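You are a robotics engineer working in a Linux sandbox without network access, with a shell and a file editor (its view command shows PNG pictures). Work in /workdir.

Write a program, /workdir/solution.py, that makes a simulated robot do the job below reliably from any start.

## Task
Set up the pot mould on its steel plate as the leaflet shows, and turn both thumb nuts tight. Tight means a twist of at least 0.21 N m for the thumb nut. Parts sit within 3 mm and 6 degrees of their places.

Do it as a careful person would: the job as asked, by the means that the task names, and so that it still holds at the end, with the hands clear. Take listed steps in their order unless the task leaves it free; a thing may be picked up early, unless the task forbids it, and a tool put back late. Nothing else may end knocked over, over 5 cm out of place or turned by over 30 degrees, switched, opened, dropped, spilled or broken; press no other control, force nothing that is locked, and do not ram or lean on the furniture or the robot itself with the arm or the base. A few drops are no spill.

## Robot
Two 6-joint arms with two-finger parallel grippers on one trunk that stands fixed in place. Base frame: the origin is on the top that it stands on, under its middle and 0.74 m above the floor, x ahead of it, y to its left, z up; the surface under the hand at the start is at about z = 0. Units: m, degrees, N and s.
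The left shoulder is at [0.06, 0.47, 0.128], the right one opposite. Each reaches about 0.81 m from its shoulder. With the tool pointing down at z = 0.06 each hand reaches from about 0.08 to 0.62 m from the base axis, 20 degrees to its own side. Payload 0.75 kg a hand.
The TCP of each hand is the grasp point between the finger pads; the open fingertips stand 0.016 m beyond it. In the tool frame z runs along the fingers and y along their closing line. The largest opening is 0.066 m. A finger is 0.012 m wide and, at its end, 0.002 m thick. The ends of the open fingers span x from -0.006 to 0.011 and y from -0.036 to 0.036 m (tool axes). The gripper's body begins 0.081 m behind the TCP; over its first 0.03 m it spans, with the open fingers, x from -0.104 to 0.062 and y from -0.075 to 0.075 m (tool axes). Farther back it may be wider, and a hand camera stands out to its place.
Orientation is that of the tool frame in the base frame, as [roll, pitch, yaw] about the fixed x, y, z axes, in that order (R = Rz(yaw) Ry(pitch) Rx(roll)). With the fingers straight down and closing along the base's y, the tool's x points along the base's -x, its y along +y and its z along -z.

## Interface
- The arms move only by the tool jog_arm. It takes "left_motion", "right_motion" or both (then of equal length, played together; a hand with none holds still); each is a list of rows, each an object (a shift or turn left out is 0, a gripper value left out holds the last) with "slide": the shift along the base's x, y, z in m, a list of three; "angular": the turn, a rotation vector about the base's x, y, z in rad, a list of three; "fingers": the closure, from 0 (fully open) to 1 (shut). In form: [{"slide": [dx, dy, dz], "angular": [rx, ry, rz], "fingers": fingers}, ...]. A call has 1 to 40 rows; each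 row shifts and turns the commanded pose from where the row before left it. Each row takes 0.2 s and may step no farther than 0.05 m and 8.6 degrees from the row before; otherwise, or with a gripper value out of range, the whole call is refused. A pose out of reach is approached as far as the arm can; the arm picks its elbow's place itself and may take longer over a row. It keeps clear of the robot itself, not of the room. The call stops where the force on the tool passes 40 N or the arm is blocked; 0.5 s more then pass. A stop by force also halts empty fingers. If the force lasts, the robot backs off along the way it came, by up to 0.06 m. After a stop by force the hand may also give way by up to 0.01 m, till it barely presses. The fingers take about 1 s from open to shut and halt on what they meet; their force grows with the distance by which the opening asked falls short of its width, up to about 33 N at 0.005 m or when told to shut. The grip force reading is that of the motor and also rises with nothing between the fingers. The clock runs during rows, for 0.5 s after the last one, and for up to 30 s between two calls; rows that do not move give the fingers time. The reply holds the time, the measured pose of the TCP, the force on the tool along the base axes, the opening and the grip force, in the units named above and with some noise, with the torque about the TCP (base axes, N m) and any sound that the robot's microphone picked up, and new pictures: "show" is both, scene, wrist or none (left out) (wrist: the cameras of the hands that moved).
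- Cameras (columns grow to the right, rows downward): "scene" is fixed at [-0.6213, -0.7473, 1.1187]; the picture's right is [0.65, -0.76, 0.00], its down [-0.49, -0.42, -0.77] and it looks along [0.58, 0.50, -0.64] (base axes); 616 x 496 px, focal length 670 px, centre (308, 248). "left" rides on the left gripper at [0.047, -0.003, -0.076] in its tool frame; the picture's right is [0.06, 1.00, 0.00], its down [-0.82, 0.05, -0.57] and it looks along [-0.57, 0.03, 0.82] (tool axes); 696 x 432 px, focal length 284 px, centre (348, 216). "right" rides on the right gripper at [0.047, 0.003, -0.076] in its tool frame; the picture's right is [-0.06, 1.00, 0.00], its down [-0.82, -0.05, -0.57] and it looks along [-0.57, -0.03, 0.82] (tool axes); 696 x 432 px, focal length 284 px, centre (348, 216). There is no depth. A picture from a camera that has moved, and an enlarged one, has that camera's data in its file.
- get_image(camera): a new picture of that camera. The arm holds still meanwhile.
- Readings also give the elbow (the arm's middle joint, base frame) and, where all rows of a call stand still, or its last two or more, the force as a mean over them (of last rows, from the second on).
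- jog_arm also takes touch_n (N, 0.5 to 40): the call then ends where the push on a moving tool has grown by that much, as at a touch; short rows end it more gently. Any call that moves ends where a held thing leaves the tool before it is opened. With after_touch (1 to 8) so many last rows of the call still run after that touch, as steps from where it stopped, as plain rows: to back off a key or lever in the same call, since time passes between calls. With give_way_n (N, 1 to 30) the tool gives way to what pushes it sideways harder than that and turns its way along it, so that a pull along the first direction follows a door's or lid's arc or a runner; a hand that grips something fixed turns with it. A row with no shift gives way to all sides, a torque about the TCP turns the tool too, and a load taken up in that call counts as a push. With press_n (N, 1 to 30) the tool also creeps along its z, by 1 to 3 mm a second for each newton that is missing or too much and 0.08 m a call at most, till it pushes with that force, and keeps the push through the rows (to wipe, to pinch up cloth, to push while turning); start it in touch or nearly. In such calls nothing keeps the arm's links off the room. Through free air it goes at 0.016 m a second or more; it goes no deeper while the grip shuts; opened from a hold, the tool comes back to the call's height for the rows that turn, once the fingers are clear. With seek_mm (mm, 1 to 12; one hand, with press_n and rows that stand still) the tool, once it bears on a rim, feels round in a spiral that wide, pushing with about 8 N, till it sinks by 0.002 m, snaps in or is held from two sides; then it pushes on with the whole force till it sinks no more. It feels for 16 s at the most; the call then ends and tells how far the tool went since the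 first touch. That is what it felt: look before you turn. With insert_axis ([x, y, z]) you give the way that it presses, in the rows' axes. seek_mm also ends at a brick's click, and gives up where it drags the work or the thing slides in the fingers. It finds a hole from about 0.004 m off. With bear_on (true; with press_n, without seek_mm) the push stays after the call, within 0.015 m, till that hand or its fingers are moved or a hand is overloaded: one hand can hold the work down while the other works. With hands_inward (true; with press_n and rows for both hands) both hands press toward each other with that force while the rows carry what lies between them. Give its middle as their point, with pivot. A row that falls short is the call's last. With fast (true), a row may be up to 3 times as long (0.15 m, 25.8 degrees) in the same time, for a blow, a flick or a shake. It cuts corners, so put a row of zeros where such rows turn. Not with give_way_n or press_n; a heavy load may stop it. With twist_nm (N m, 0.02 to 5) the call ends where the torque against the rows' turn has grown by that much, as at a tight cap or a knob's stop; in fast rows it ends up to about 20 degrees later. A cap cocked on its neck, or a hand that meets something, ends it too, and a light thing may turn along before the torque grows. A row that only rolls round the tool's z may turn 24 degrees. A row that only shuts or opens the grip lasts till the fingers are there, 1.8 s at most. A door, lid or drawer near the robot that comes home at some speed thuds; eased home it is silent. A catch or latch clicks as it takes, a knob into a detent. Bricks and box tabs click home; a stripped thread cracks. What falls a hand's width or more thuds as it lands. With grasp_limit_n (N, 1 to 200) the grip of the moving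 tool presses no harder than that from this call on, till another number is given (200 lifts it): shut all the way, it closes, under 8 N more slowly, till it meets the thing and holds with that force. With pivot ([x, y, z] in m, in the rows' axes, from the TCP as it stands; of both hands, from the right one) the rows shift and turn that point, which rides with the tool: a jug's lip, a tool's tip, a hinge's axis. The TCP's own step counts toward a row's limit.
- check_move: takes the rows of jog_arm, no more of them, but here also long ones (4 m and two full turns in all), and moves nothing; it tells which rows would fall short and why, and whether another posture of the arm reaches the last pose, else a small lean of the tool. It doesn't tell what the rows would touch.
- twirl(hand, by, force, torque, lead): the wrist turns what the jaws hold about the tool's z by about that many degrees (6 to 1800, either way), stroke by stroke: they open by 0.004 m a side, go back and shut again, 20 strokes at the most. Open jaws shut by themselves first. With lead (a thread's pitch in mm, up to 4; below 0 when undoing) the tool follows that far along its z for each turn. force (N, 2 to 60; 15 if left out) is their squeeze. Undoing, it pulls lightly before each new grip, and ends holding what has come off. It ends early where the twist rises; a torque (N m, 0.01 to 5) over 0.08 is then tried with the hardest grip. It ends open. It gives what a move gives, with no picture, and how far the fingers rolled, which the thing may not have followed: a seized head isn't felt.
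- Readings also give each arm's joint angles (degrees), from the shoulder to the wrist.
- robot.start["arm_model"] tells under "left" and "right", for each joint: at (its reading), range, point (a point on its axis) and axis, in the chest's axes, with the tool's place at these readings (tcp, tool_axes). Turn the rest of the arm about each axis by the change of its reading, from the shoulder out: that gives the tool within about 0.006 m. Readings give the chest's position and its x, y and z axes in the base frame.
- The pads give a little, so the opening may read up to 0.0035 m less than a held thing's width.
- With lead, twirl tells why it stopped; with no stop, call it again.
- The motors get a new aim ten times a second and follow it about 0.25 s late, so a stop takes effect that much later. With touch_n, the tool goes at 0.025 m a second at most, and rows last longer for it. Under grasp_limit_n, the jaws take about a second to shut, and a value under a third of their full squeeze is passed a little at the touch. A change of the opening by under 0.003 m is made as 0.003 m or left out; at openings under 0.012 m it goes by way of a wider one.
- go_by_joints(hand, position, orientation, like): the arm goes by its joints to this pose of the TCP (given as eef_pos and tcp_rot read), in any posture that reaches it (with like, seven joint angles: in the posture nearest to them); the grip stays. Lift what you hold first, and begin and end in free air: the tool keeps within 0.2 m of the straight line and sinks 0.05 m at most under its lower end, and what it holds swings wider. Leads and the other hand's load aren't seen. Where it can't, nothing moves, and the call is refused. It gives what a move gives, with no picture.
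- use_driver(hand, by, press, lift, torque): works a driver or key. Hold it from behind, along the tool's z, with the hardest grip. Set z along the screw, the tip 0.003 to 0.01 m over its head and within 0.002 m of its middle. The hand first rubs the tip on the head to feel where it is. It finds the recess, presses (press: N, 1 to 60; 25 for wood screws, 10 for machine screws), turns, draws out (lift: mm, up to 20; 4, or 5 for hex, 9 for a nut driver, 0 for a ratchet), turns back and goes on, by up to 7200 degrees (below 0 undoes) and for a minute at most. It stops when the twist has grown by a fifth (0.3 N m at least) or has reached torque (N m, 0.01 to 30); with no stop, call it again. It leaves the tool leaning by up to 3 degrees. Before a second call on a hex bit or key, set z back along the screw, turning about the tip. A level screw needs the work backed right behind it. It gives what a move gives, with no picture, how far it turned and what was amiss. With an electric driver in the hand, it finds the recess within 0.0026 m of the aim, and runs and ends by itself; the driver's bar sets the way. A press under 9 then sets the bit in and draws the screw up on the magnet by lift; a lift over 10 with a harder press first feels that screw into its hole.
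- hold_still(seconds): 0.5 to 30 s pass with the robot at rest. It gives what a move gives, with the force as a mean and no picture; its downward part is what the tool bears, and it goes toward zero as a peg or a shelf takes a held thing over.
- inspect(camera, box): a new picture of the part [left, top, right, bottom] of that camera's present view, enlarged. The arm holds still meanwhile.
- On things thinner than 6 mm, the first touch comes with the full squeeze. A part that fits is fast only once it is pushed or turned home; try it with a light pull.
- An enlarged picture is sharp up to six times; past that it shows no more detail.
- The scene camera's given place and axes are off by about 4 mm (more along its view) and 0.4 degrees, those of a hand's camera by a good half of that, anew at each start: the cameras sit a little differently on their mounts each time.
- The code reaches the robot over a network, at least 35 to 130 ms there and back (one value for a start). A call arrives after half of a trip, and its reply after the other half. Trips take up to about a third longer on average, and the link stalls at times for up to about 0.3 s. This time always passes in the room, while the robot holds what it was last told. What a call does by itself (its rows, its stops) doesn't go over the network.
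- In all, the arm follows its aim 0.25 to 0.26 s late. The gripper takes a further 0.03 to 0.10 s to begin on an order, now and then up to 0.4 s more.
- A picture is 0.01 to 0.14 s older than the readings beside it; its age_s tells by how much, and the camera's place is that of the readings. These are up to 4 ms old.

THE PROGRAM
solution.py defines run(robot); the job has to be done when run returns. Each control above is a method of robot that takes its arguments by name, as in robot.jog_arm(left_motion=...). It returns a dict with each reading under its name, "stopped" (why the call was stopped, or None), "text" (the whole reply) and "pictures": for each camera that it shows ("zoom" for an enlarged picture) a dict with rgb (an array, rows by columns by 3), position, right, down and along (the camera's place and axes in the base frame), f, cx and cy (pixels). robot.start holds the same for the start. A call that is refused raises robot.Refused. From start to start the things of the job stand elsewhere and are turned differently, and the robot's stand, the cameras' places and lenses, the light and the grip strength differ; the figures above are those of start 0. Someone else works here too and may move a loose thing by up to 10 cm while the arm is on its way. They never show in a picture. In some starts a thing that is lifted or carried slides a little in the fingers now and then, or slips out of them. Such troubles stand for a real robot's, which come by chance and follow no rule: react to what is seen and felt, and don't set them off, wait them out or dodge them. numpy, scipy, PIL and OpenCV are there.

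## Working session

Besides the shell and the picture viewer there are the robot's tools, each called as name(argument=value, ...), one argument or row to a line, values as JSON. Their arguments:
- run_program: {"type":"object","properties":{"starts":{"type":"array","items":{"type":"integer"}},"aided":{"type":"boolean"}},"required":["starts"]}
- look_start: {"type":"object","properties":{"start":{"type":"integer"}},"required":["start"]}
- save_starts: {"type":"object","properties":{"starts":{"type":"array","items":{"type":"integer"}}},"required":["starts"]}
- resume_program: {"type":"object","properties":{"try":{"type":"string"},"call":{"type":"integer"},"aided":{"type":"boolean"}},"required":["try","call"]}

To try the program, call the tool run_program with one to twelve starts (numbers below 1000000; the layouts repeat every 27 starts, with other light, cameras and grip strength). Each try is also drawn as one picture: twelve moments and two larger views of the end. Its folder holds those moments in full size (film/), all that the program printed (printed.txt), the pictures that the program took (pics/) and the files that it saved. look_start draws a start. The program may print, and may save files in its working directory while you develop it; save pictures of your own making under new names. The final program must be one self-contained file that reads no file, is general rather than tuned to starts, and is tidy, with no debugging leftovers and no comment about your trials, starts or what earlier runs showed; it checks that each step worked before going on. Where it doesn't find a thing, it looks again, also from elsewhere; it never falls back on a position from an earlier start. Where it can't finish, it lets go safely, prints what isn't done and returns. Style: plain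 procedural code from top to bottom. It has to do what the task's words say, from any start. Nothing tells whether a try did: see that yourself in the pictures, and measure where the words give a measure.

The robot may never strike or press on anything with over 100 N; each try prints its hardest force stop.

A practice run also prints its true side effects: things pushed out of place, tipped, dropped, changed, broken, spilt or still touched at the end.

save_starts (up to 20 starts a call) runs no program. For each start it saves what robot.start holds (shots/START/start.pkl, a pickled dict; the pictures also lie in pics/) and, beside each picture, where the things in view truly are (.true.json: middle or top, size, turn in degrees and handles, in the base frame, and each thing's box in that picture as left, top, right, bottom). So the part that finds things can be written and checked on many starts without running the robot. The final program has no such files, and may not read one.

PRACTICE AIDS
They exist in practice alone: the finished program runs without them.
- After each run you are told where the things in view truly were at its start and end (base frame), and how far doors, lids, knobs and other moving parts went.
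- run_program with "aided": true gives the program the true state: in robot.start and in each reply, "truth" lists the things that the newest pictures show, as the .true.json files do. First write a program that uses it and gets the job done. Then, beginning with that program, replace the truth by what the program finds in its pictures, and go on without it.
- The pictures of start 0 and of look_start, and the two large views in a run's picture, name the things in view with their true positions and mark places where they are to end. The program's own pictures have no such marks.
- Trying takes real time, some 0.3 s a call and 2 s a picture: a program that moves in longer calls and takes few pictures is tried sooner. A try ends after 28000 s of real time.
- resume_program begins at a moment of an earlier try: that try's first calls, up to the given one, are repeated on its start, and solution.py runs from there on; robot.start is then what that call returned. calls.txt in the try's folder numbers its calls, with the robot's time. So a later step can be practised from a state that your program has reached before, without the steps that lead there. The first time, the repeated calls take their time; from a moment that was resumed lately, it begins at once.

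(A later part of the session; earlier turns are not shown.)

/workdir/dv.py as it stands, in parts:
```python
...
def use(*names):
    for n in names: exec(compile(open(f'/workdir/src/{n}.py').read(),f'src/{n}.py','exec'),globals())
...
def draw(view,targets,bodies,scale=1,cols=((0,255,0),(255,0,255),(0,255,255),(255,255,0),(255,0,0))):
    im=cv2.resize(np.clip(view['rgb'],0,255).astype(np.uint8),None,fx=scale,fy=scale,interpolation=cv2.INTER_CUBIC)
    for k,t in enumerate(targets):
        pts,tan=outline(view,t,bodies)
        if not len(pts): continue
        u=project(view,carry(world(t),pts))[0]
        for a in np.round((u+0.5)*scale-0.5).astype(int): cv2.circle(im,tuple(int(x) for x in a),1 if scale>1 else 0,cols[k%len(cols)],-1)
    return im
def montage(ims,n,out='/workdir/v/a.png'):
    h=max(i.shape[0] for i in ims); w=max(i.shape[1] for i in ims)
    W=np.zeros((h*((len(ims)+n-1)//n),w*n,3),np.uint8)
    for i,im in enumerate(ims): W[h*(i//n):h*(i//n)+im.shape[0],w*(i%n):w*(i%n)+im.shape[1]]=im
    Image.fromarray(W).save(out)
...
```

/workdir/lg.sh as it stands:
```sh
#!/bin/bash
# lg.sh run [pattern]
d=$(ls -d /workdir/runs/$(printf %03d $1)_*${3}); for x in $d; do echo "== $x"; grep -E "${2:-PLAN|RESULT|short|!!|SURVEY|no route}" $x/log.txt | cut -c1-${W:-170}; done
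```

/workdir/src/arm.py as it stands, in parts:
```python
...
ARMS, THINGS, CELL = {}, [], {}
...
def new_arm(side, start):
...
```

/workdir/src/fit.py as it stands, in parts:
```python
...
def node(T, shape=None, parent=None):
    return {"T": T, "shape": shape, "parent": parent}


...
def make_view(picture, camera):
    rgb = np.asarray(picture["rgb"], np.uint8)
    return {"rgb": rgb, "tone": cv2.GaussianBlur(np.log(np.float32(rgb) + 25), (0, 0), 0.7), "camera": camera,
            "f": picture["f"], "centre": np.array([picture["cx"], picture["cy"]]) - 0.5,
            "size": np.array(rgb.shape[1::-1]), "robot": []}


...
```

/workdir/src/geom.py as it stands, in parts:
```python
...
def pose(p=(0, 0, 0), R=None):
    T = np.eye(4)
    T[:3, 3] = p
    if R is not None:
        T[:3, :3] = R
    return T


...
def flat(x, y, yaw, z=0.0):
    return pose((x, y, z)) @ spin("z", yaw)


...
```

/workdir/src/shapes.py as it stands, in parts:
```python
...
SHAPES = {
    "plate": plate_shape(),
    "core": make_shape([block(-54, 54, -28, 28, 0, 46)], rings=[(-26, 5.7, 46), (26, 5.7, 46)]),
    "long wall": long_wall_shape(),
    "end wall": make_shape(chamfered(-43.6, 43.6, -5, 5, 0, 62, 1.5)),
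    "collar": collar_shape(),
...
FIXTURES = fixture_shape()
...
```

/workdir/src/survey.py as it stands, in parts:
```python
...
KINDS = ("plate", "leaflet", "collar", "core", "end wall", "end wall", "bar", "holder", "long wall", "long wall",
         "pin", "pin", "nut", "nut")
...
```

run_program(
  starts=[16,20,22],
  aided=true,
)

```text
start 16: the program ran to its end; ended at 70 s after 31 calls; force stops 0; side effects: none; picture: runs/019_start16/film.png
truly, at the start (base frame, m): mould plate middle [0.182, -0.065, 0.051], turned -93.0 degrees; mould core middle [0.046, -0.282, 0.023], turned -90.0 degrees; long wall middle [-0.106, 0.24, 0.031], turned 110.0 degrees; end wall middle [0.084, 0.262, 0.031], turned -87.0 degrees; long wall middle [0.048, 0.192, 0.031], turned 94.0 degrees; end wall middle [0.229, 0.147, 0.031], turned -92.0 degrees; collar middle [0.296, -0.339, 0.006], turned 48.0 degrees; clamp bar middle [-0.128, -0.27, 0.007], turned 113.0 degrees; drain pin middle [0.002, 0.309, 0.03], turned 101.0 degrees; drain pin middle [0.168, 0.353, 0.03], turned 135.0 degrees; thumb nut middle [0.317, 0.051, 0.009], turned 136.0 degrees; thumb nut middle [0.325, -0.054, 0.009], turned 51.0 degrees; leaflet middle [0.365, 0.309, 0.133], turned -94.0 degrees; pin holder middle [0.218, 0.305, 0.011], turned -90.0 degrees
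truly, at the end (base frame, m): mould plate middle [0.182, -0.065, 0.051], turned -93.0 degrees; mould core middle [0.046, -0.282, 0.023], turned -90.0 degrees; long wall middle [-0.106, 0.24, 0.031], turned 110.0 degrees; end wall middle [0.084, 0.262, 0.031], turned -87.0 degrees; long wall middle [0.048, 0.192, 0.031], turned 94.0 degrees; end wall middle [0.229, 0.147, 0.031], turned -92.0 degrees; collar middle [0.296, -0.339, 0.006], turned 48.0 degrees; clamp bar middle [-0.128, -0.27, 0.007], turned 113.0 degrees; drain pin middle [0.002, 0.309, 0.03], turned 101.0 degrees; drain pin middle [0.168, 0.353, 0.03], turned 135.0 degrees; thumb nut middle [0.317, 0.051, 0.009], turned 136.0 degrees; thumb nut middle [0.325, -0.054, 0.009], turned 51.0 degrees; leaflet middle [0.365, 0.309, 0.133], turned -94.0 degrees; pin holder middle [0.218, 0.305, 0.011], turned -90.0 degrees

start 20: the program ran to its end; ended at 70 s after 31 calls; force stops 0; side effects: none; picture: runs/019_start20/film.png
truly, at the start (base frame, m): mould plate middle [0.478, -0.096, 0.051], turned 3.0 degrees; mould core middle [0.094, -0.182, 0.023], turned 87.0 degrees; long wall middle [0.216, 0.22, 0.031], turned -90.0 degrees; end wall middle [0.366, 0.214, 0.031], turned -92.0 degrees; long wall middle [0.121, 0.136, 0.031], turned -78.0 degrees; end wall middle [0.416, 0.072, 0.031], turned -122.0 degrees; collar middle [0.384, -0.371, 0.006], turned -34.0 degrees; clamp bar middle [0.212, 0.004, 0.007], turned -85.0 degrees; drain pin middle [0.416, 0.21, 0.03], turned 137.0 degrees; drain pin middle [0.219, 0.346, 0.03], turned -147.0 degrees; thumb nut middle [0.309, 0.031, 0.009], turned -113.0 degrees; thumb nut middle [0.295, 0.159, 0.009], turned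 8.0 degrees; pin holder middle [0.418, 0.305, 0.011], turned -90.0 degrees; leaflet middle [0.595, 0.25, 0.133], turned -92.0 degrees
truly, at the end (base frame, m): mould plate middle [0.478, -0.096, 0.051], turned 3.0 degrees; mould core middle [0.094, -0.182, 0.023], turned 87.0 degrees; long wall middle [0.216, 0.22, 0.031], turned -90.0 degrees; end wall middle [0.366, 0.214, 0.031], turned -92.0 degrees; long wall middle [0.121, 0.136, 0.031], turned -78.0 degrees; end wall middle [0.416, 0.072, 0.031], turned -122.0 degrees; collar middle [0.384, -0.371, 0.006], turned -34.0 degrees; clamp bar middle [0.212, 0.004, 0.007], turned -85.0 degrees; drain pin middle [0.416, 0.21, 0.03], turned 137.0 degrees; drain pin middle [0.219, 0.346, 0.03], turned -147.0 degrees; thumb nut middle [0.309, 0.031, 0.009], turned -113.0 degrees; thumb nut middle [0.295, 0.159, 0.009], turned 8.0 degrees; pin holder middle [0.418, 0.305, 0.011], turned -90.0 degrees; leaflet middle [0.595, 0.25, 0.133], turned -92.0 degrees

start 22: the program ran to its end; ended at 66 s after 31 calls; force stops 0; side effects: none; picture: runs/019_start22/film.png
truly, at the start (base frame, m): mould plate middle [0.28, -0.019, 0.051], turned -87.0 degrees; mould core middle [0.058, -0.196, 0.023], turned 59.0 degrees; long wall middle [0.309, 0.297, 0.031], turned 91.0 degrees; end wall middle [0.243, 0.298, 0.031], turned -103.0 degrees; long wall middle [0.078, 0.305, 0.031], turned -19.0 degrees; end wall middle [0.201, 0.187, 0.031], turned -97.0 degrees; collar middle [0.408, -0.274, 0.006], turned -96.0 degrees; clamp bar middle [0.118, 0.0, 0.007], turned -71.0 degrees; drain pin middle [0.066, 0.225, 0.03], turned 98.0 degrees; drain pin middle [0.415, 0.339, 0.03], turned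 154.0 degrees; thumb nut middle [0.346, 0.158, 0.009], turned -24.0 degrees; thumb nut middle [0.464, -0.087, 0.009], turned 49.0 degrees; pin holder middle [0.368, 0.355, 0.011], turned -90.0 degrees; leaflet middle [0.544, 0.3, 0.133], turned -90.0 degrees
truly, at the end (base frame, m): mould plate middle [0.28, -0.019, 0.051], turned -87.0 degrees; mould core middle [0.058, -0.196, 0.023], turned 59.0 degrees; long wall middle [0.309, 0.297, 0.031], turned 91.0 degrees; end wall middle [0.243, 0.298, 0.031], turned -103.0 degrees; long wall middle [0.078, 0.305, 0.031], turned -19.0 degrees; end wall middle [0.201, 0.187, 0.031], turned -97.0 degrees; collar middle [0.408, -0.274, 0.006], turned -96.0 degrees; clamp bar middle [0.118, 0.0, 0.007], turned -71.0 degrees; drain pin middle [0.066, 0.225, 0.03], turned 98.0 degrees; drain pin middle [0.415, 0.339, 0.03], turned 154.0 degrees; thumb nut middle [0.346, 0.158, 0.009], turned -24.0 degrees; thumb nut middle [0.464, -0.087, 0.009], turned 49.0 degrees; pin holder middle [0.368, 0.355, 0.011], turned -90.0 degrees; leaflet middle [0.544, 0.3, 0.133], turned -90.0 degrees
```

```bash
cd /workdir && W=170 ./lg.sh 19 "sight|calibrated|!!|route|END|FAIL|mount"
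```

```text
== /workdir/runs/019_start16
[11] mount left  -0.6   3.4  -2.5 /  0.0  -0.0  -0.0 [1. 1.]
[11] mount right  -1.3   0.0   4.5 /  0.0   0.0   0.0 [1.   0.96]
[11] sight left [-40. -18.  85.  -1. 105.   0.]  -0.4  -0.1  -2.6 / -1.2   0.8   0.6 [0.92] [311.]
k1 [11] sight right [ 39. -18.  84.   1. 106.  -0.] -11.5   0.0   1.5 /  0.8   0.4  -1.8 [0.96] [381.]
k2 [20] sight left [-88.  29.  56.  16.  90.  21.]   0.1   0.3  -2.1 /  0.2  -0.4   0.2 [0.98] [384.]
k3 [23] mount left  -0.6   3.4  -2.6 /  0.0  -0.0  -0.0 [1. 1.]
[23] sight left [-68.  29.  57. -12.  88. -18.]  -1.4  -0.9   0.9 /  0.4  -0.4  -0.0 [0.89] [418.]
k4 [27] sight left [-96.  -1.  96.  26.  64. -83.]  -1.4  -0.6   0.3 /  0.1  -0.7   0.2 [0.98] [455.]
k5 [32] sight left [-48.  -5. 112. -44.  57. 109.]  -0.4  -0.4   1.8 /  0.1  -0.3   0.0 [0.96] [412.]
k6 [37] sight left [-73.  34.  51.  -6.  88. -28.]  -0.8  -0.0  -0.4 /  0.1  -0.3   0.1 [0.94] [459.]
k7 [47] sight right [59.  2. 94. 14. 79. 11.]   0.2   0.9  -1.7 / -0.0  -0.1  -0.2 [0.98] [424.]
k8 [51] mount right  -1.4  -0.0   4.4 /  0.0   0.0  -0.0 [0.98 0.95]
[51] sight right [ 87.   2.  92. -15.  80. -15.]  -1.2  -0.4  -0.3 / -0.1  -0.2   0.1 [0.96] [374.]
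k9 [55] sight right [  27.  -25.  130.   42.   71. -118.]   0.8   0.3   1.2 /  0.3  -0.0  -0.1 [0.9] [447.]
k10 [61] sight right [122. -28. 133. -46.  67. 118.]  -1.2   0.0   0.1 / -0.1  -0.1   0.0 [0.95] [515.]
k11 [65] sight right [72. 25. 65.  0. 98. -1.]  -0.3  -0.1  -0.1 / -0.1  -0.0   0.0 [0.87] [474.]
k12 [65] calibrated [1.5 1.  1.9 1.3 1.4 1.6 1.1 0.9 1.1 0.5 0.8 0.7] [ 0.1836 -0.0648  0.    ] 86.7017342459674 [array([ 0.5,  0.5, -0.3, -1.2,  0.2, -1.4]), array([-0.4
[70] END real 35 cpu 8
== /workdir/runs/019_start20
[10] mount left   2.9   2.9  -0.4 /  0.0   0.0  -0.0 [0.99 0.97]
[10] mount right   1.7   2.7  -2.5 /  0.0   0.0   0.0 [1.   0.99]
[10] sight left [-39. -18.  85.  -1. 105.   0.]  -5.6   4.7   7.0 /  0.7  -1.6   1.9 [0.87] [173.]
k1 [10] sight right [ 39. -18.  85.   1. 106.  -0.]   3.5  -0.3   1.1 / -2.9  -0.3  -0.6 [0.91] [297.]
k2 [19] sight left [-65.  36.  53.  19.  68.  67.]  -5.8  -4.9  -2.1 / -0.6   0.0  -0.3 [0.92] [435.]
k3 [26] mount left   3.0   2.9  -0.4 /  0.0   0.0  -0.0 [1.   0.99]
[26] sight left [-43.  35.  57. -20.  63. -66.]  -0.3  -0.9   0.4 /  0.0  -0.2  -0.1 [0.88] [431.]
k4 [29] sight left [-72.  21.  77.  36.  57. -90.]  -0.3   0.3   1.0 /  0.2   0.0   0.1 [0.94] [394.]
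k5 [34] sight left [-33.  21.  76. -40.  60.  94.]   0.2  -0.1   0.9 /  0.0   0.0  -0.1 [0.96] [472.]
k6 [40] sight left [-52.  37.  52.  -3.  61. -92.]   0.3   0.1   0.3 / -0.0   0.1   0.0 [0.99] [412.]
k7 [49] sight right [26. 17. 80. 26. 69.  7.]   1.0   4.5   3.0 / -0.4   0.3   0.3 [0.96] [446.]
k8 [53] mount right   1.7   2.7  -2.6 /  0.0   0.0   0.0 [0.99 1.  ]
[53] sight right [ 57.  17.  77. -21.  70.  -8.]   0.4   0.8  -0.6 / -0.1  -0.2   0.0 [0.95] [512.]
k9 [57] sight right [  13.   -2.  110.   44.   56. -104.]  -0.4   1.0   0.4 / -0.2   0.2   0.1 [0.95] [551.]
k10 [62] sight right [ 70.  -6. 114. -43.  51. 108.]  -0.7  -0.4  -1.0 / -0.1  -0.1   0.1 [0.92] [422.]
k11 [65] sight right [38. 32. 53.  7. 85. 49.]  -0.4   0.5   0.2 / -0.1  -0.2  -0.2 [0.95] [444.]
k12 [65] calibrated [1.1 1.1 1.3 0.8 1.5 0.8 0.7 0.9 1.4 1.3 1.2 1.2] [ 0.4756 -0.1008 -0.    ] 2.880044500887362 [array([-1.1,  0.2, -0.2,  1.3, -1. , -1.8]), array([ 0.
[70] END real 34 cpu 8
== /workdir/runs/019_start22
[10] mount left  -0.4   1.1   0.8 /  0.0   0.0  -0.0 [1. 1.]
[10] mount right   0.0  -1.8   0.3 /  0.0   0.0   0.0 [1. 1.]
[10] sight left [-39. -18.  85.  -1. 105.   1.]  24.5  21.0   0.8 /  1.4   0.3   2.3 [0.99] [196.]
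k1 [10] sight right [ 38. -18.  85.   1. 106.  -1.]  -0.9   4.9  -0.5 /  2.3   2.7   0.1 [0.91] [232.]
k2 [18] sight left [-77.  24.  63.  13.  86.  20.]  -4.8   3.6  -3.2 / -0.3   0.3  -0.1 [0.98] [391.]
k3 [22] mount left  -0.4   1.0   0.9 /  0.0   0.0  -0.0 [0.99 0.99]
[22] sight left [-55.  24.  63. -15.  85. -15.]  -0.1  -0.6   1.4 /  0.2   0.1   0.1 [0.89] [414.]
k4 [25] sight left [ -97.   -9.  116.   45.   56. -107.]  -1.7  -0.6   1.7 /  0.0   0.0   0.1 [0.92] [445.]
k5 [30] sight left [-35.  -7. 113. -45.  58. 111.]   0.2  -0.2   0.1 /  0.1   0.3  -0.0 [0.98] [397.]
k6 [35] sight left [-61.  29.  58.  -8.  85. -26.]  -0.2  -0.1  -0.1 / -0.1  -0.1   0.0 [0.94] [469.]
k7 [44] sight right [54. 17. 75. 12. 81. 16.]   3.7  -3.4  -1.8 /  0.2   0.2  -0.3 [0.85] [479.]
k8 [48] mount right   0.0  -1.9   0.3 /  0.0   0.0   0.0 [1.   0.99]
[48] sight right [ 77.  19.  70. -18.  83. -17.]  -0.6  -1.3  -1.2 / -0.1  -0.3  -0.1 [0.99] [380.]
k9 [52] sight right [  32.  -13.  120.   39.   61. -110.]  -0.5   0.9   1.6 /  0.4   0.0  -0.3 [0.94] [421.]
k10 [57] sight right [102. -15. 123. -49.  55. 111.]  -1.6   0.0   0.1 / -0.0  -0.3   0.2 [0.96] [510.]
k11 [61] sight right [65. 27. 63. -3. 85. -0.]  -0.6  -0.1   0.0 / -0.1  -0.1  -0.0 [0.97] [473.]
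k12 [61] calibrated [0.9 1.6 1.5 0.8 1.5 0.8 0.7 0.6 2.  1.5 1.5 0.8] [ 0.2759 -0.0176  0.    ] 92.78267891535701 [array([-0.3,  0. ,  0.3,  0.9,  0.8, -2.7]), array([-1.
[66] END real 33 cpu 9
```

run_program(
  starts=[0,1,2,6,10,12,13,14,17,23,25,26],
  aided=true,
)

```text
start 0: the program ran to its end; ended at 70 s after 31 calls; force stops 0; side effects: none; picture: runs/020_start0/film.png
truly, at the start (base frame, m): mould plate middle [0.348, -0.043, 0.051], turned -93.0 degrees; mould core middle [0.191, -0.24, 0.023], turned -156.0 degrees; long wall middle [0.361, 0.443, 0.031], turned -18.0 degrees; end wall middle [0.329, 0.305, 0.031], turned -76.0 degrees; long wall middle [0.287, 0.311, 0.031], turned -90.0 degrees; end wall middle [0.445, 0.169, 0.031], turned -113.0 degrees; collar middle [0.541, -0.324, 0.006], turned -112.0 degrees; clamp bar middle [0.239, 0.263, 0.007], turned 86.0 degrees; drain pin middle [0.231, 0.054, 0.03], turned 130.0 degrees; drain pin middle [0.026, 0.189, 0.03], turned 117.0 degrees; thumb nut middle [0.381, 0.22, 0.009], turned -89.0 degrees; thumb nut middle [0.514, -0.043, 0.009], turned -148.0 degrees; pin holder middle [0.418, 0.305, 0.011], turned -90.0 degrees; leaflet middle [0.597, 0.268, 0.133], turned -91.0 degrees
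truly, at the end (base frame, m): mould plate middle [0.348, -0.043, 0.051], turned -93.0 degrees; mould core middle [0.191, -0.24, 0.023], turned -156.0 degrees; long wall middle [0.361, 0.443, 0.031], turned -18.0 degrees; end wall middle [0.329, 0.305, 0.031], turned -76.0 degrees; long wall middle [0.287, 0.311, 0.031], turned -90.0 degrees; end wall middle [0.445, 0.169, 0.031], turned -113.0 degrees; collar middle [0.541, -0.324, 0.006], turned -112.0 degrees; clamp bar middle [0.239, 0.263, 0.007], turned 86.0 degrees; drain pin middle [0.231, 0.054, 0.03], turned 130.0 degrees; drain pin middle [0.026, 0.189, 0.03], turned 117.0 degrees; thumb nut middle [0.381, 0.22, 0.009], turned -89.0 degrees; thumb nut middle [0.514, -0.043, 0.009], turned -148.0 degrees; pin holder middle [0.418, 0.305, 0.011], turned -90.0 degrees; leaflet middle [0.597, 0.268, 0.133], turned -91.0 degrees

start 1: the program ran to its end; ended at 70 s after 31 calls; force stops 0; side effects: none; picture: runs/020_start1/film.png
truly, at the start (base frame, m): mould plate middle [0.39, -0.051, 0.051], turned 94.0 degrees; mould core middle [0.098, -0.195, 0.023], turned 113.0 degrees; long wall middle [0.232, 0.206, 0.031], turned 95.0 degrees; end wall middle [0.338, 0.337, 0.031], turned -120.0 degrees; long wall middle [0.216, 0.018, 0.031], turned -95.0 degrees; end wall middle [0.29, 0.199, 0.031], turned -99.0 degrees; collar middle [0.401, -0.305, 0.006], turned -3.0 degrees; clamp bar middle [0.162, 0.054, 0.007], turned 95.0 degrees; drain pin middle [0.448, 0.183, 0.03], turned 77.0 degrees; drain pin middle [0.177, 0.292, 0.03], turned 164.0 degrees; thumb nut middle [0.316, 0.426, 0.009], turned 34.0 degrees; thumb nut middle [0.243, -0.193, 0.009], turned 52.0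 degrees; pin holder middle [0.418, 0.305, 0.011], turned -90.0 degrees; leaflet middle [0.594, 0.25, 0.133], turned -90.0 degrees
truly, at the end (base frame, m): mould plate middle [0.39, -0.051, 0.051], turned 94.0 degrees; mould core middle [0.098, -0.195, 0.023], turned 113.0 degrees; long wall middle [0.232, 0.206, 0.031], turned 95.0 degrees; end wall middle [0.338, 0.337, 0.031], turned -120.0 degrees; long wall middle [0.216, 0.018, 0.031], turned -95.0 degrees; end wall middle [0.29, 0.199, 0.031], turned -99.0 degrees; collar middle [0.401, -0.305, 0.006], turned -3.0 degrees; clamp bar middle [0.162, 0.054, 0.007], turned 95.0 degrees; drain pin middle [0.448, 0.183, 0.03], turned 77.0 degrees; drain pin middle [0.177, 0.292, 0.03], turned 164.0 degrees; thumb nut middle [0.316, 0.426, 0.009], turned 34.0 degrees; thumb nut middle [0.243, -0.193, 0.009], turned 52.0 degrees; pin holder middle [0.418, 0.305, 0.011], turned -90.0 degrees; leaflet middle [0.594, 0.25, 0.133], turned -90.0 degrees

start 2: the program ran to its end; ended at 70 s after 31 calls; force stops 0; side effects: none; picture: runs/020_start2/film.png
truly, at the start (base frame, m): mould plate middle [0.301, -0.048, 0.051], turned -12.0 degrees; mould core middle [0.016, -0.145, 0.023], turned -101.0 degrees; long wall middle [0.128, 0.236, 0.031], turned -86.0 degrees; end wall middle [0.25, 0.327, 0.031], turned -113.0 degrees; long wall middle [0.188, 0.285, 0.031], turned -94.0 degrees; end wall middle [0.307, 0.17, 0.031], turned -65.0 degrees; collar middle [0.342, -0.278, 0.006], turned 0.0 degrees; clamp bar middle [0.094, 0.001, 0.007], turned -91.0 degrees; drain pin middle [0.282, 0.449, 0.03], turned 83.0 degrees; drain pin middle [0.076, 0.258, 0.03], turned -101.0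 degrees; thumb nut middle [0.152, 0.103, 0.009], turned -162.0 degrees; thumb nut middle [-0.048, 0.211, 0.009], turned 172.0 degrees; leaflet middle [0.467, 0.372, 0.133], turned -94.0 degrees; pin holder middle [0.318, 0.355, 0.011], turned -90.0 degrees
truly, at the end (base frame, m): mould plate middle [0.301, -0.048, 0.051], turned -12.0 degrees; mould core middle [0.016, -0.145, 0.023], turned -101.0 degrees; long wall middle [0.128, 0.236, 0.031], turned -86.0 degrees; end wall middle [0.25, 0.327, 0.031], turned -113.0 degrees; long wall middle [0.188, 0.285, 0.031], turned -94.0 degrees; end wall middle [0.307, 0.17, 0.031], turned -65.0 degrees; collar middle [0.342, -0.278, 0.006], turned 0.0 degrees; clamp bar middle [0.094, 0.001, 0.007], turned -91.0 degrees; drain pin middle [0.282, 0.449, 0.03], turned 83.0 degrees; drain pin middle [0.076, 0.258, 0.03], turned -101.0 degrees; thumb nut middle [0.152, 0.103, 0.009], turned -162.0 degrees; thumb nut middle [-0.048, 0.211, 0.009], turned 172.0 degrees; leaflet middle [0.467, 0.372, 0.133], turned -94.0 degrees; pin holder middle [0.318, 0.355, 0.011], turned -90.0 degrees

start 6: the program ran to its end; ended at 68 s after 31 calls; force stops 0; side effects: none; picture: runs/020_start6/film.png
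truly, at the start (base frame, m): mould plate middle [0.327, -0.029, 0.051], turned -92.0 degrees; mould core middle [0.522, -0.107, 0.023], turned 130.0 degrees; long wall middle [0.129, 0.272, 0.031], turned -6.0 degrees; end wall middle [0.318, 0.278, 0.031], turned -81.0 degrees; long wall middle [0.143, 0.158, 0.031], turned -125.0 degrees; end wall middle [0.311, 0.165, 0.031], turned -97.0 degrees; collar middle [0.41, -0.305, 0.006], turned 133.0 degrees; clamp bar middle [0.201, -0.061, 0.007], turned -95.0 degrees; drain pin middle [0.417, 0.206, 0.03], turned 148.0 degrees; drain pin middle [0.353, 0.171, 0.03], turned 81.0 degrees; thumb nut middle [0.265, 0.386, 0.009], turned 5.0 degrees; thumb nut middle [0.419, 0.154, 0.009], turned 64.0 degrees; pin holder middle [0.418, 0.305, 0.011], turned -90.0 degrees; leaflet middle [0.591, 0.244, 0.133], turned -91.0 degrees
truly, at the end (base frame, m): mould plate middle [0.327, -0.029, 0.051], turned -92.0 degrees; mould core middle [0.522, -0.107, 0.023], turned 130.0 degrees; long wall middle [0.129, 0.272, 0.031], turned -6.0 degrees; end wall middle [0.318, 0.278, 0.031], turned -81.0 degrees; long wall middle [0.143, 0.158, 0.031], turned -125.0 degrees; end wall middle [0.311, 0.165, 0.031], turned -97.0 degrees; collar middle [0.41, -0.305, 0.006], turned 133.0 degrees; clamp bar middle [0.201, -0.061, 0.007], turned -95.0 degrees; drain pin middle [0.417, 0.206, 0.03], turned 148.0 degrees; drain pin middle [0.353, 0.171, 0.03], turned 81.0 degrees; thumb nut middle [0.265, 0.386, 0.009], turned 5.0 degrees; thumb nut middle [0.419, 0.154, 0.009], turned 64.0 degrees; pin holder middle [0.418, 0.305, 0.011], turned -90.0 degrees; leaflet middle [0.591, 0.244, 0.133], turned -91.0 degrees

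start 10: the program ran to its end; ended at 71 s after 31 calls; force stops 0; side effects: none; picture: runs/020_start10/film.png
truly, at the start (base frame, m): mould plate middle [0.343, -0.048, 0.051], turned -78.0 degrees; mould core middle [0.125, -0.183, 0.023], turned -1.0 degrees; long wall middle [0.217, 0.275, 0.031], turned -92.0 degrees; end wall middle [0.297, 0.309, 0.031], turned -96.0 degrees; long wall middle [0.124, 0.139, 0.031], turned -4.0 degrees; end wall middle [0.447, 0.16, 0.031], turned -88.0 degrees; collar middle [0.414, -0.339, 0.006], turned 104.0 degrees; clamp bar middle [0.208, -0.05, 0.007], turned -90.0 degrees; drain pin middle [0.355, 0.441, 0.03], turned 163.0 degrees; drain pin middle [0.115, 0.259, 0.03], turned 125.0 degrees; thumb nut middle [0.321, 0.192, 0.009], turned 69.0 degrees; thumb nut middle [0.515, 0.005, 0.009], turned 82.0 degrees; pin holder middle [0.418, 0.305, 0.011], turned -90.0 degrees; leaflet middle [0.594, 0.25, 0.133], turned -90.0 degrees
truly, at the end (base frame, m): mould plate middle [0.343, -0.048, 0.051], turned -78.0 degrees; mould core middle [0.125, -0.183, 0.023], turned -1.0 degrees; long wall middle [0.217, 0.275, 0.031], turned -92.0 degrees; end wall middle [0.297, 0.309, 0.031], turned -96.0 degrees; long wall middle [0.124, 0.139, 0.031], turned -4.0 degrees; end wall middle [0.447, 0.16, 0.031], turned -88.0 degrees; collar middle [0.414, -0.339, 0.006], turned 104.0 degrees; clamp bar middle [0.208, -0.05, 0.007], turned -90.0 degrees; drain pin middle [0.355, 0.441, 0.03], turned 163.0 degrees; drain pin middle [0.115, 0.259, 0.03], turned 125.0 degrees; thumb nut middle [0.321, 0.192, 0.009], turned 69.0 degrees; thumb nut middle [0.515, 0.005, 0.009], turned 82.0 degrees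; pin holder middle [0.418, 0.305, 0.011], turned -90.0 degrees; leaflet middle [0.594, 0.25, 0.133], turned -90.0 degrees

start 12: the program ran to its end; ended at 69 s after 31 calls; force stops 0; side effects: none; picture: runs/020_start12/film.png
truly, at the start (base frame, m): mould plate middle [0.396, -0.082, 0.051], turned 1.0 degrees; mould core middle [0.029, -0.233, 0.023], turned -18.0 degrees; long wall middle [0.06, 0.348, 0.031], turned -172.0 degrees; end wall middle [0.236, 0.323, 0.031], turned -97.0 degrees; long wall middle [0.196, 0.229, 0.031], turned 90.0 degrees; end wall middle [0.33, 0.061, 0.031], turned -102.0 degrees; collar middle [0.424, -0.324, 0.006], turned 18.0 degrees; clamp bar middle [0.105, -0.018, 0.007], turned -87.0 degrees; drain pin middle [-0.045, 0.238, 0.03], turned 15.0 degrees; drain pin middle [0.252, 0.062, 0.03], turned -134.0 degrees; thumb nut middle [0.143, 0.146, 0.009], turned -85.0 degrees; thumb nut middle [0.189, -0.192, 0.009], turned -118.0 degrees; pin holder middle [0.318, 0.305, 0.011], turned -90.0 degrees; leaflet middle [0.476, 0.308, 0.133], turned -91.0 degrees
truly, at the end (base frame, m): mould plate middle [0.396, -0.082, 0.051], turned 1.0 degrees; mould core middle [0.029, -0.233, 0.023], turned -18.0 degrees; long wall middle [0.06, 0.348, 0.031], turned -172.0 degrees; end wall middle [0.236, 0.323, 0.031], turned -97.0 degrees; long wall middle [0.196, 0.229, 0.031], turned 90.0 degrees; end wall middle [0.33, 0.061, 0.031], turned -102.0 degrees; collar middle [0.424, -0.324, 0.006], turned 18.0 degrees; clamp bar middle [0.105, -0.018, 0.007], turned -87.0 degrees; drain pin middle [-0.045, 0.238, 0.03], turned 15.0 degrees; drain pin middle [0.252, 0.062, 0.03], turned -134.0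 degrees; thumb nut middle [0.143, 0.146, 0.009], turned -85.0 degrees; thumb nut middle [0.189, -0.192, 0.009], turned -118.0 degrees; leaflet middle [0.476, 0.308, 0.133], turned -91.0 degrees; pin holder middle [0.318, 0.305, 0.011], turned -90.0 degrees

start 13: the program ran to its end; ended at 69 s after 31 calls; force stops 0; side effects: none; picture: runs/020_start13/film.png
truly, at the start (base frame, m): mould plate middle [0.329, -0.051, 0.051], turned -92.0 degrees; mould core middle [0.012, -0.244, 0.023], turned -85.0 degrees; long wall middle [0.123, 0.24, 0.031], turned -45.0 degrees; end wall middle [0.303, 0.297, 0.031], turned -106.0 degrees; long wall middle [0.208, 0.227, 0.031], turned -91.0 degrees; end wall middle [0.269, 0.151, 0.031], turned -85.0 degrees; collar middle [0.321, -0.33, 0.006], turned 111.0 degrees; clamp bar middle [0.177, -0.053, 0.007], turned -99.0 degrees; drain pin middle [0.274, 0.391, 0.03], turned -106.0 degrees; drain pin middle [0.414, 0.181, 0.03], turned -48.0 degrees; thumb nut middle [0.38, 0.122, 0.009], turned 98.0 degrees; thumb nut middle [0.489, -0.068, 0.009], turned -110.0 degrees; pin holder middle [0.368, 0.305, 0.011], turned -90.0 degrees; leaflet middle [0.546, 0.307, 0.133], turned -90.0 degrees
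truly, at the end (base frame, m): mould plate middle [0.329, -0.051, 0.051], turned -92.0 degrees; mould core middle [0.012, -0.244, 0.023], turned -85.0 degrees; long wall middle [0.123, 0.24, 0.031], turned -45.0 degrees; end wall middle [0.303, 0.297, 0.031], turned -106.0 degrees; long wall middle [0.208, 0.227, 0.031], turned -91.0 degrees; end wall middle [0.269, 0.151, 0.031], turned -85.0 degrees; collar middle [0.321, -0.33, 0.006], turned 111.0 degrees; clamp bar middle [0.177, -0.053, 0.007], turned -99.0 degrees; drain pin middle [0.274, 0.391, 0.03], turned -106.0 degrees; drain pin middle [0.414, 0.181, 0.03], turned -48.0 degrees; thumb nut middle [0.38, 0.122, 0.009], turned 98.0 degrees; thumb nut middle [0.489, -0.068, 0.009], turned -110.0 degrees; pin holder middle [0.368, 0.305, 0.011], turned -90.0 degrees; leaflet middle [0.546, 0.307, 0.133], turned -90.0 degrees

start 14: the program ran to its end; ended at 67 s after 31 calls; force stops 0; side effects: none; picture: runs/020_start14/film.png
truly, at the start (base frame, m): mould plate middle [0.411, -0.045, 0.051], turned -85.0 degrees; mould core middle [0.14, -0.093, 0.023], turned 131.0 degrees; long wall middle [0.084, 0.102, 0.031], turned 12.0 degrees; end wall middle [0.324, 0.241, 0.031], turned -124.0 degrees; long wall middle [0.229, 0.325, 0.031], turned -4.0 degrees; end wall middle [0.398, 0.162, 0.031], turned -124.0 degrees; collar middle [0.582, -0.301, 0.006], turned 98.0 degrees; clamp bar middle [0.283, -0.003, 0.007], turned -87.0 degrees; drain pin middle [0.127, 0.242, 0.03], turned 48.0 degrees; drain pin middle [0.228, 0.379, 0.03], turned -178.0 degrees; thumb nut middle [0.21, 0.43, 0.009], turned -130.0 degrees; thumb nut middle [0.404, 0.385, 0.009], turned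 77.0 degrees; pin holder middle [0.468, 0.355, 0.011], turned -90.0 degrees; leaflet middle [0.64, 0.336, 0.133], turned -91.0 degrees
truly, at the end (base frame, m): mould plate middle [0.411, -0.045, 0.051], turned -85.0 degrees; mould core middle [0.14, -0.093, 0.023], turned 131.0 degrees; long wall middle [0.084, 0.102, 0.031], turned 12.0 degrees; end wall middle [0.324, 0.241, 0.031], turned -124.0 degrees; long wall middle [0.229, 0.325, 0.031], turned -4.0 degrees; end wall middle [0.398, 0.162, 0.031], turned -124.0 degrees; collar middle [0.582, -0.301, 0.006], turned 98.0 degrees; clamp bar middle [0.283, -0.003, 0.007], turned -87.0 degrees; drain pin middle [0.127, 0.242, 0.03], turned 48.0 degrees; drain pin middle [0.228, 0.379, 0.03], turned -178.0 degrees; thumb nut middle [0.21, 0.43, 0.009], turned -130.0 degrees; thumb nut middle [0.404, 0.385, 0.009], turned 77.0 degrees; pin holder middle [0.468, 0.355, 0.011], turned -90.0 degrees; leaflet middle [0.64, 0.336, 0.133], turned -91.0 degrees

start 17: the program ran to its end; ended at 69 s after 31 calls; force stops 0; side effects: none; picture: runs/020_start17/film.png
truly, at the start (base frame, m): mould plate middle [0.243, -0.007, 0.051], turned 86.0 degrees; mould core middle [0.232, -0.244, 0.023], turned -116.0 degrees; long wall middle [0.048, 0.29, 0.031], turned 164.0 degrees; end wall middle [0.157, 0.247, 0.031], turned -105.0 degrees; long wall middle [0.241, 0.271, 0.031], turned -87.0 degrees; end wall middle [0.297, 0.263, 0.031], turned -113.0 degrees; collar middle [0.451, -0.287, 0.006], turned 54.0 degrees; clamp bar middle [0.035, -0.198, 0.007], turned -83.0 degrees; drain pin middle [0.359, 0.129, 0.03], turned -160.0 degrees; drain pin middle [0.372, 0.234, 0.03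], turned 21.0 degrees; thumb nut middle [0.189, 0.412, 0.009], turned 164.0 degrees; thumb nut middle [0.484, 0.005, 0.009], turned -152.0 degrees; leaflet middle [0.54, 0.276, 0.133], turned -92.0 degrees; pin holder middle [0.368, 0.355, 0.011], turned -90.0 degrees
truly, at the end (base frame, m): mould plate middle [0.243, -0.007, 0.051], turned 86.0 degrees; mould core middle [0.232, -0.244, 0.023], turned -116.0 degrees; long wall middle [0.048, 0.29, 0.031], turned 164.0 degrees; end wall middle [0.157, 0.247, 0.031], turned -105.0 degrees; long wall middle [0.241, 0.271, 0.031], turned -87.0 degrees; end wall middle [0.297, 0.263, 0.031], turned -113.0 degrees; collar middle [0.451, -0.287, 0.006], turned 54.0 degrees; clamp bar middle [0.035, -0.198, 0.007], turned -83.0 degrees; drain pin middle [0.359, 0.129, 0.03], turned -160.0 degrees; drain pin middle [0.372, 0.234, 0.03], turned 21.0 degrees; thumb nut middle [0.189, 0.412, 0.009], turned 164.0 degrees; thumb nut middle [0.484, 0.005, 0.009], turned -152.0 degrees; pin holder middle [0.368, 0.355, 0.011], turned -90.0 degrees; leaflet middle [0.54, 0.276, 0.133], turned -92.0 degrees

start 23: the program ran to its end; ended at 72 s after 31 calls; force stops 0; side effects: none; picture: runs/020_start23/film.png
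truly, at the start (base frame, m): mould plate middle [0.306, -0.01, 0.051], turned -112.0 degrees; mould core middle [0.027, -0.143, 0.023], turned -72.0 degrees; long wall middle [0.271, 0.477, 0.031], turned -155.0 degrees; end wall middle [0.289, 0.372, 0.031], turned -99.0 degrees; long wall middle [0.231, 0.304, 0.031], turned 99.0 degrees; end wall middle [0.406, 0.221, 0.031], turned -96.0 degrees; collar middle [0.324, -0.361, 0.006], turned -120.0 degrees; clamp bar middle [0.136, 0.092, 0.007], turned 98.0 degrees; drain pin middle [0.055, 0.263, 0.03], turned -97.0 degrees; drain pin middle [0.417, 0.355, 0.03], turned -71.0 degrees; thumb nut middle [0.315, 0.266, 0.009], turned -62.0 degrees; thumb nut middle [0.307, 0.188, 0.009], turned -174.0 degrees; pin holder middle [0.368, 0.355, 0.011], turned -90.0 degrees; leaflet middle [0.544, 0.3, 0.133], turned -90.0 degrees
truly, at the end (base frame, m): mould plate middle [0.306, -0.01, 0.051], turned -112.0 degrees; mould core middle [0.027, -0.143, 0.023], turned -72.0 degrees; long wall middle [0.271, 0.477, 0.031], turned -155.0 degrees; end wall middle [0.289, 0.372, 0.031], turned -99.0 degrees; long wall middle [0.231, 0.304, 0.031], turned 99.0 degrees; end wall middle [0.406, 0.221, 0.031], turned -96.0 degrees; collar middle [0.324, -0.361, 0.006], turned -120.0 degrees; clamp bar middle [0.136, 0.092, 0.007], turned 98.0 degrees; drain pin middle [0.055, 0.263, 0.03], turned -97.0 degrees; drain pin middle [0.417, 0.355, 0.03], turned -71.0 degrees; thumb nut middle [0.315, 0.266, 0.009], turned -62.0 degrees; thumb nut middle [0.307, 0.188, 0.009], turned -174.0 degrees; pin holder middle [0.368, 0.355, 0.011], turned -90.0 degrees; leaflet middle [0.544, 0.3, 0.133], turned -90.0 degrees

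start 25: the program ran to its end; ended at 69 s after 31 calls; force stops 0; side effects: none; picture: runs/020_start25/film.png
truly, at the start (base frame, m): mould plate middle [0.288, 0.0, 0.051], turned -90.0 degrees; mould core middle [0.165, -0.259, 0.023], turned -120.0 degrees; long wall middle [0.006, 0.223, 0.031], turned 33.0 degrees; end wall middle [0.309, 0.25, 0.031], turned -84.0 degrees; long wall middle [0.398, 0.205, 0.031], turned 94.0 degrees; end wall middle [0.255, 0.212, 0.031], turned -102.0 degrees; collar middle [0.365, -0.318, 0.006], turned 89.0 degrees; clamp bar middle [0.153, -0.03, 0.007], turned 85.0 degrees; drain pin middle [0.315, 0.426, 0.03], turned 152.0 degrees; drain pin middle [0.191, 0.258, 0.03], turned -92.0 degrees; thumb nut middle [0.162, 0.183, 0.009], turned -166.0 degrees; thumb nut middle [0.427, 0.013, 0.009], turned 48.0 degrees; pin holder middle [0.368, 0.355, 0.011], turned -90.0 degrees; leaflet middle [0.544, 0.3, 0.133], turned -90.0 degrees
truly, at the end (base frame, m): mould plate middle [0.288, 0.0, 0.051], turned -90.0 degrees; mould core middle [0.165, -0.259, 0.023], turned -120.0 degrees; long wall middle [0.006, 0.223, 0.031], turned 33.0 degrees; end wall middle [0.309, 0.25, 0.031], turned -84.0 degrees; long wall middle [0.398, 0.205, 0.031], turned 94.0 degrees; end wall middle [0.255, 0.212, 0.031], turned -102.0 degrees; collar middle [0.365, -0.318, 0.006], turned 89.0 degrees; clamp bar middle [0.153, -0.03, 0.007], turned 85.0 degrees; drain pin middle [0.315, 0.426, 0.03], turned 152.0 degrees; drain pin middle [0.191, 0.258, 0.03], turned -92.0 degrees; thumb nut middle [0.162, 0.183, 0.009], turned -166.0 degrees; thumb nut middle [0.427, 0.013, 0.009], turned 48.0 degrees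; pin holder middle [0.368, 0.355, 0.011], turned -90.0 degrees; leaflet middle [0.544, 0.3, 0.133], turned -90.0 degrees

start 26: the program ran to its end; ended at 70 s after 31 calls; force stops 0; side effects: none; picture: runs/020_start26/film.png
truly, at the start (base frame, m): mould plate middle [0.324, -0.057, 0.051], turned -90.0 degrees; mould core middle [0.175, -0.301, 0.023], turned 39.0 degrees; long wall middle [0.079, 0.185, 0.031], turned 89.0 degrees; end wall middle [0.446, 0.178, 0.031], turned -107.0 degrees; long wall middle [0.26, 0.169, 0.031], turned -101.0 degrees; end wall middle [0.372, 0.177, 0.031], turned -113.0 degrees; collar middle [0.446, -0.333, 0.006], turned 100.0 degrees; clamp bar middle [0.172, 0.004, 0.007], turned -85.0 degrees; drain pin middle [0.477, -0.026, 0.03], turned -76.0 degrees; drain pin middle [0.162, 0.314, 0.03], turned 51.0 degrees; thumb nut middle [0.524, -0.006, 0.009], turned -83.0 degrees; thumb nut middle [0.269, 0.309, 0.009], turned -3.0 degrees; pin holder middle [0.418, 0.305, 0.011], turned -90.0 degrees; leaflet middle [0.585, 0.314, 0.133], turned -90.0 degrees
truly, at the end (base frame, m): mould plate middle [0.324, -0.057, 0.051], turned -90.0 degrees; mould core middle [0.175, -0.301, 0.023], turned 39.0 degrees; long wall middle [0.079, 0.185, 0.031], turned 89.0 degrees; end wall middle [0.446, 0.178, 0.031], turned -107.0 degrees; long wall middle [0.26, 0.169, 0.031], turned -101.0 degrees; end wall middle [0.372, 0.177, 0.031], turned -113.0 degrees; collar middle [0.446, -0.333, 0.006], turned 100.0 degrees; clamp bar middle [0.172, 0.004, 0.007], turned -85.0 degrees; drain pin middle [0.477, -0.026, 0.03], turned -76.0 degrees; drain pin middle [0.162, 0.314, 0.03], turned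 51.0 degrees; thumb nut middle [0.524, -0.006, 0.009], turned -83.0 degrees; thumb nut middle [0.269, 0.309, 0.009], turned -3.0 degrees; pin holder middle [0.418, 0.305, 0.011], turned -90.0 degrees; leaflet middle [0.585, 0.314, 0.133], turned -90.0 degrees
```

```bash
cd /workdir && W=130 ./lg.sh 20 "calibrated|!!|route|FAIL" | grep -v "^=="
```

```text
k12 [65] calibrated [2.1 1.8 1.4 1.3 1.7 2.1 1.  1.3 1.7 1.8 1.7 1.2] [ 0.3466 -0.0415  0.    ] -92.65199251059389 [array([ 1.2, -
k12 [65] calibrated [1.4 1.1 1.3 1.2 1.3 1.8 1.2 1.1 1.2 1.  1.1 1.1] [ 0.3821 -0.0486  0.    ] -86.06774261060477 [array([0. , 0.
k12 [65] calibrated [1.  1.6 1.3 1.4 1.4 1.4 1.4 0.8 1.8 1.2 1.1 1.1] [ 0.3435 -0.046   0.    ] 101.96481516446386 [array([ 0.8,  
k12 [64] calibrated [1.7 1.  1.7 1.  0.8 1.4 1.1 1.1 1.1 1.5 1.4 1.3] [ 0.4001 -0.0824  0.    ] -178.26940938740728 [array([ 0.3, 
k12 [64] calibrated [2.2 0.5 2.1 1.4 1.2 1.9 0.8 0.6 1.1 1.1 1.5 1.1] [ 0.3237 -0.0523 -0.    ] -92.517308335516 [array([-1.9,  0.
k12 [63] calibrated [1.  1.7 0.9 1.4 0.6 1.2 1.3 0.6 1.1 0.8 1.3 1.4] [ 0.4065 -0.0407  0.    ] 95.66806536739227 [array([ 0.2, -0
k12 [64] calibrated [2.9 2.4 2.2 1.8 2.6 2.9 1.6 1.5 2.4 2.  2.9 1.8] [ 0.2389 -0.0065 -0.    ] -93.64042498556385 [array([ 0. , -
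k12 [65] calibrated [2.9 2.3 3.2 3.4 4.9 3.2 2.9 1.2 2.8 2.5 2.9 1.9] [ 0.2978 -0.0469  0.    ] 167.972421853301 [array([-1.5,  1.
k12 [66] calibrated [1.3 1.  1.  2.1 1.3 1.7 1.2 1.5 1.6 1.1 2.1 1.1] [ 0.3104 -0.0057 -0.    ] -111.42538466707883 [array([-0.8, 
k12 [64] calibrated [1.6 2.  1.4 1.2 2.7 3.1 1.6 2.  1.4 1.4 1.4 2.4] [ 0.2819 -0.0025  0.    ] -90.23627287355774 [array([ 0.7, -
k12 [65] calibrated [0.7 1.1 0.7 1.1 0.9 1.  1.4 0.6 1.2 1.4 0.5] [ 0.3243 -0.0547  0.    ] -89.73168933745478 [array([-0.6, -0.1,
k12 [63] calibrated [1.6 0.6 1.3 0.9 1.5 1.6 0.8 0.6 0.4 0.8 0.7 0.5] [ 0.3263 -0.03    0.    ] -92.19579560679838 [array([ 0. , -
```

```bash
cd /workdir && for d in runs/020_*; do echo $d $(stat -c %y $d/first.pkl | cut -c12-19) $(stat -c %y $d/views.pkl| cut -c12-19) $(grep END $d/log.txt); done; df -h /workdir | tail -1
cat > t16.py <<'E'
import dv; dv.use('shapes','kin','arm','room','plan','see','find','survey')
from dv import *
import time
KIND={'mould plate':'plate','mould core':'core','clamp bar':'bar','drain pin':'pin','thumb nut':'nut','pin holder':'holder'}
def load(s,name):
    f=sorted(glob.glob(f'runs/0*_start{s}/{name}.pkl'))[-1]; out,P=pickle.load(open(f,'rb')); st=pickle.load(open(f'shots/{s}/start.pkl','rb'))
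    THINGS[:]=[dict(node(None,SHAPES[k]),kind=k) for k in KINDS]; THINGS[0]['T']=P
    CELL.update({'fixtures':node(pose(),FIXTURES),'plate':THINGS[0],'back limit':.9,'floor':0})
    for h in('left','right'): ARMS[h]=new_arm(h,st)
    views=[dict(make_view(dict(o,rgb=cv2.imdecode(o['png'],1)),node(o['T'])),robot=[node(T,sh) for T,sh in o['robot']]) for o in out]
    truth=[]
    for t in json.load(open(f'shots/{s}/pics/000_scene.true.json'))['things']:
        k=KIND.get(t['name'],t['name']); T=flat(*t['centre'][:2],t['yaw'])
        truth.append((k,T@pose((0,.002,0)) if k=='long wall' else T))
    return views,truth
S=[0,1,2,6,10,12,13,14,16,17,20,22,23,25,26]
if __name__=='__main__':
    ims=[]
    for s in map(int,sys.argv[1:]):
        views,truth=load(s,'first'); L=node([T for k,T in truth if k=='leaflet'][0],SHAPES['leaflet'])
        ims+=[cv2.resize(draw(v,[L],[],1),None,fx=.66,fy=.66,interpolation=cv2.INTER_AREA) for v in views]
    montage(ims,3)
E
rm -f v/a.png; python3 t16.py 16 14 22
```

```text
runs/020_start0 18:22:24 18:23:14 [70] END real 63 cpu 12
runs/020_start1 18:22:39 18:23:27 [70] END real 65 cpu 11
runs/020_start10 18:22:23 18:23:18 [70] END real 68 cpu 11
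runs/020_start12 18:22:22 18:23:18 [69] END real 68 cpu 11
runs/020_start13 18:22:58 18:23:38 [69] END real 60 cpu 12
runs/020_start14 18:22:24 18:23:18 [67] END real 67 cpu 12
runs/020_start17 18:22:50 18:23:34 [69] END real 58 cpu 11
runs/020_start2 18:22:55 18:23:37 [70] END real 60 cpu 11
runs/020_start23 18:22:56 18:23:35 [71] END real 57 cpu 11
runs/020_start25 18:22:39 18:23:29 [69] END real 66 cpu 12
runs/020_start26 18:22:38 18:23:26 [70] END real 63 cpu 11
runs/020_start6 18:22:40 18:23:28 [68] END real 65 cpu 11
/dev/vda        252G  2.7G   79G   4% /
```

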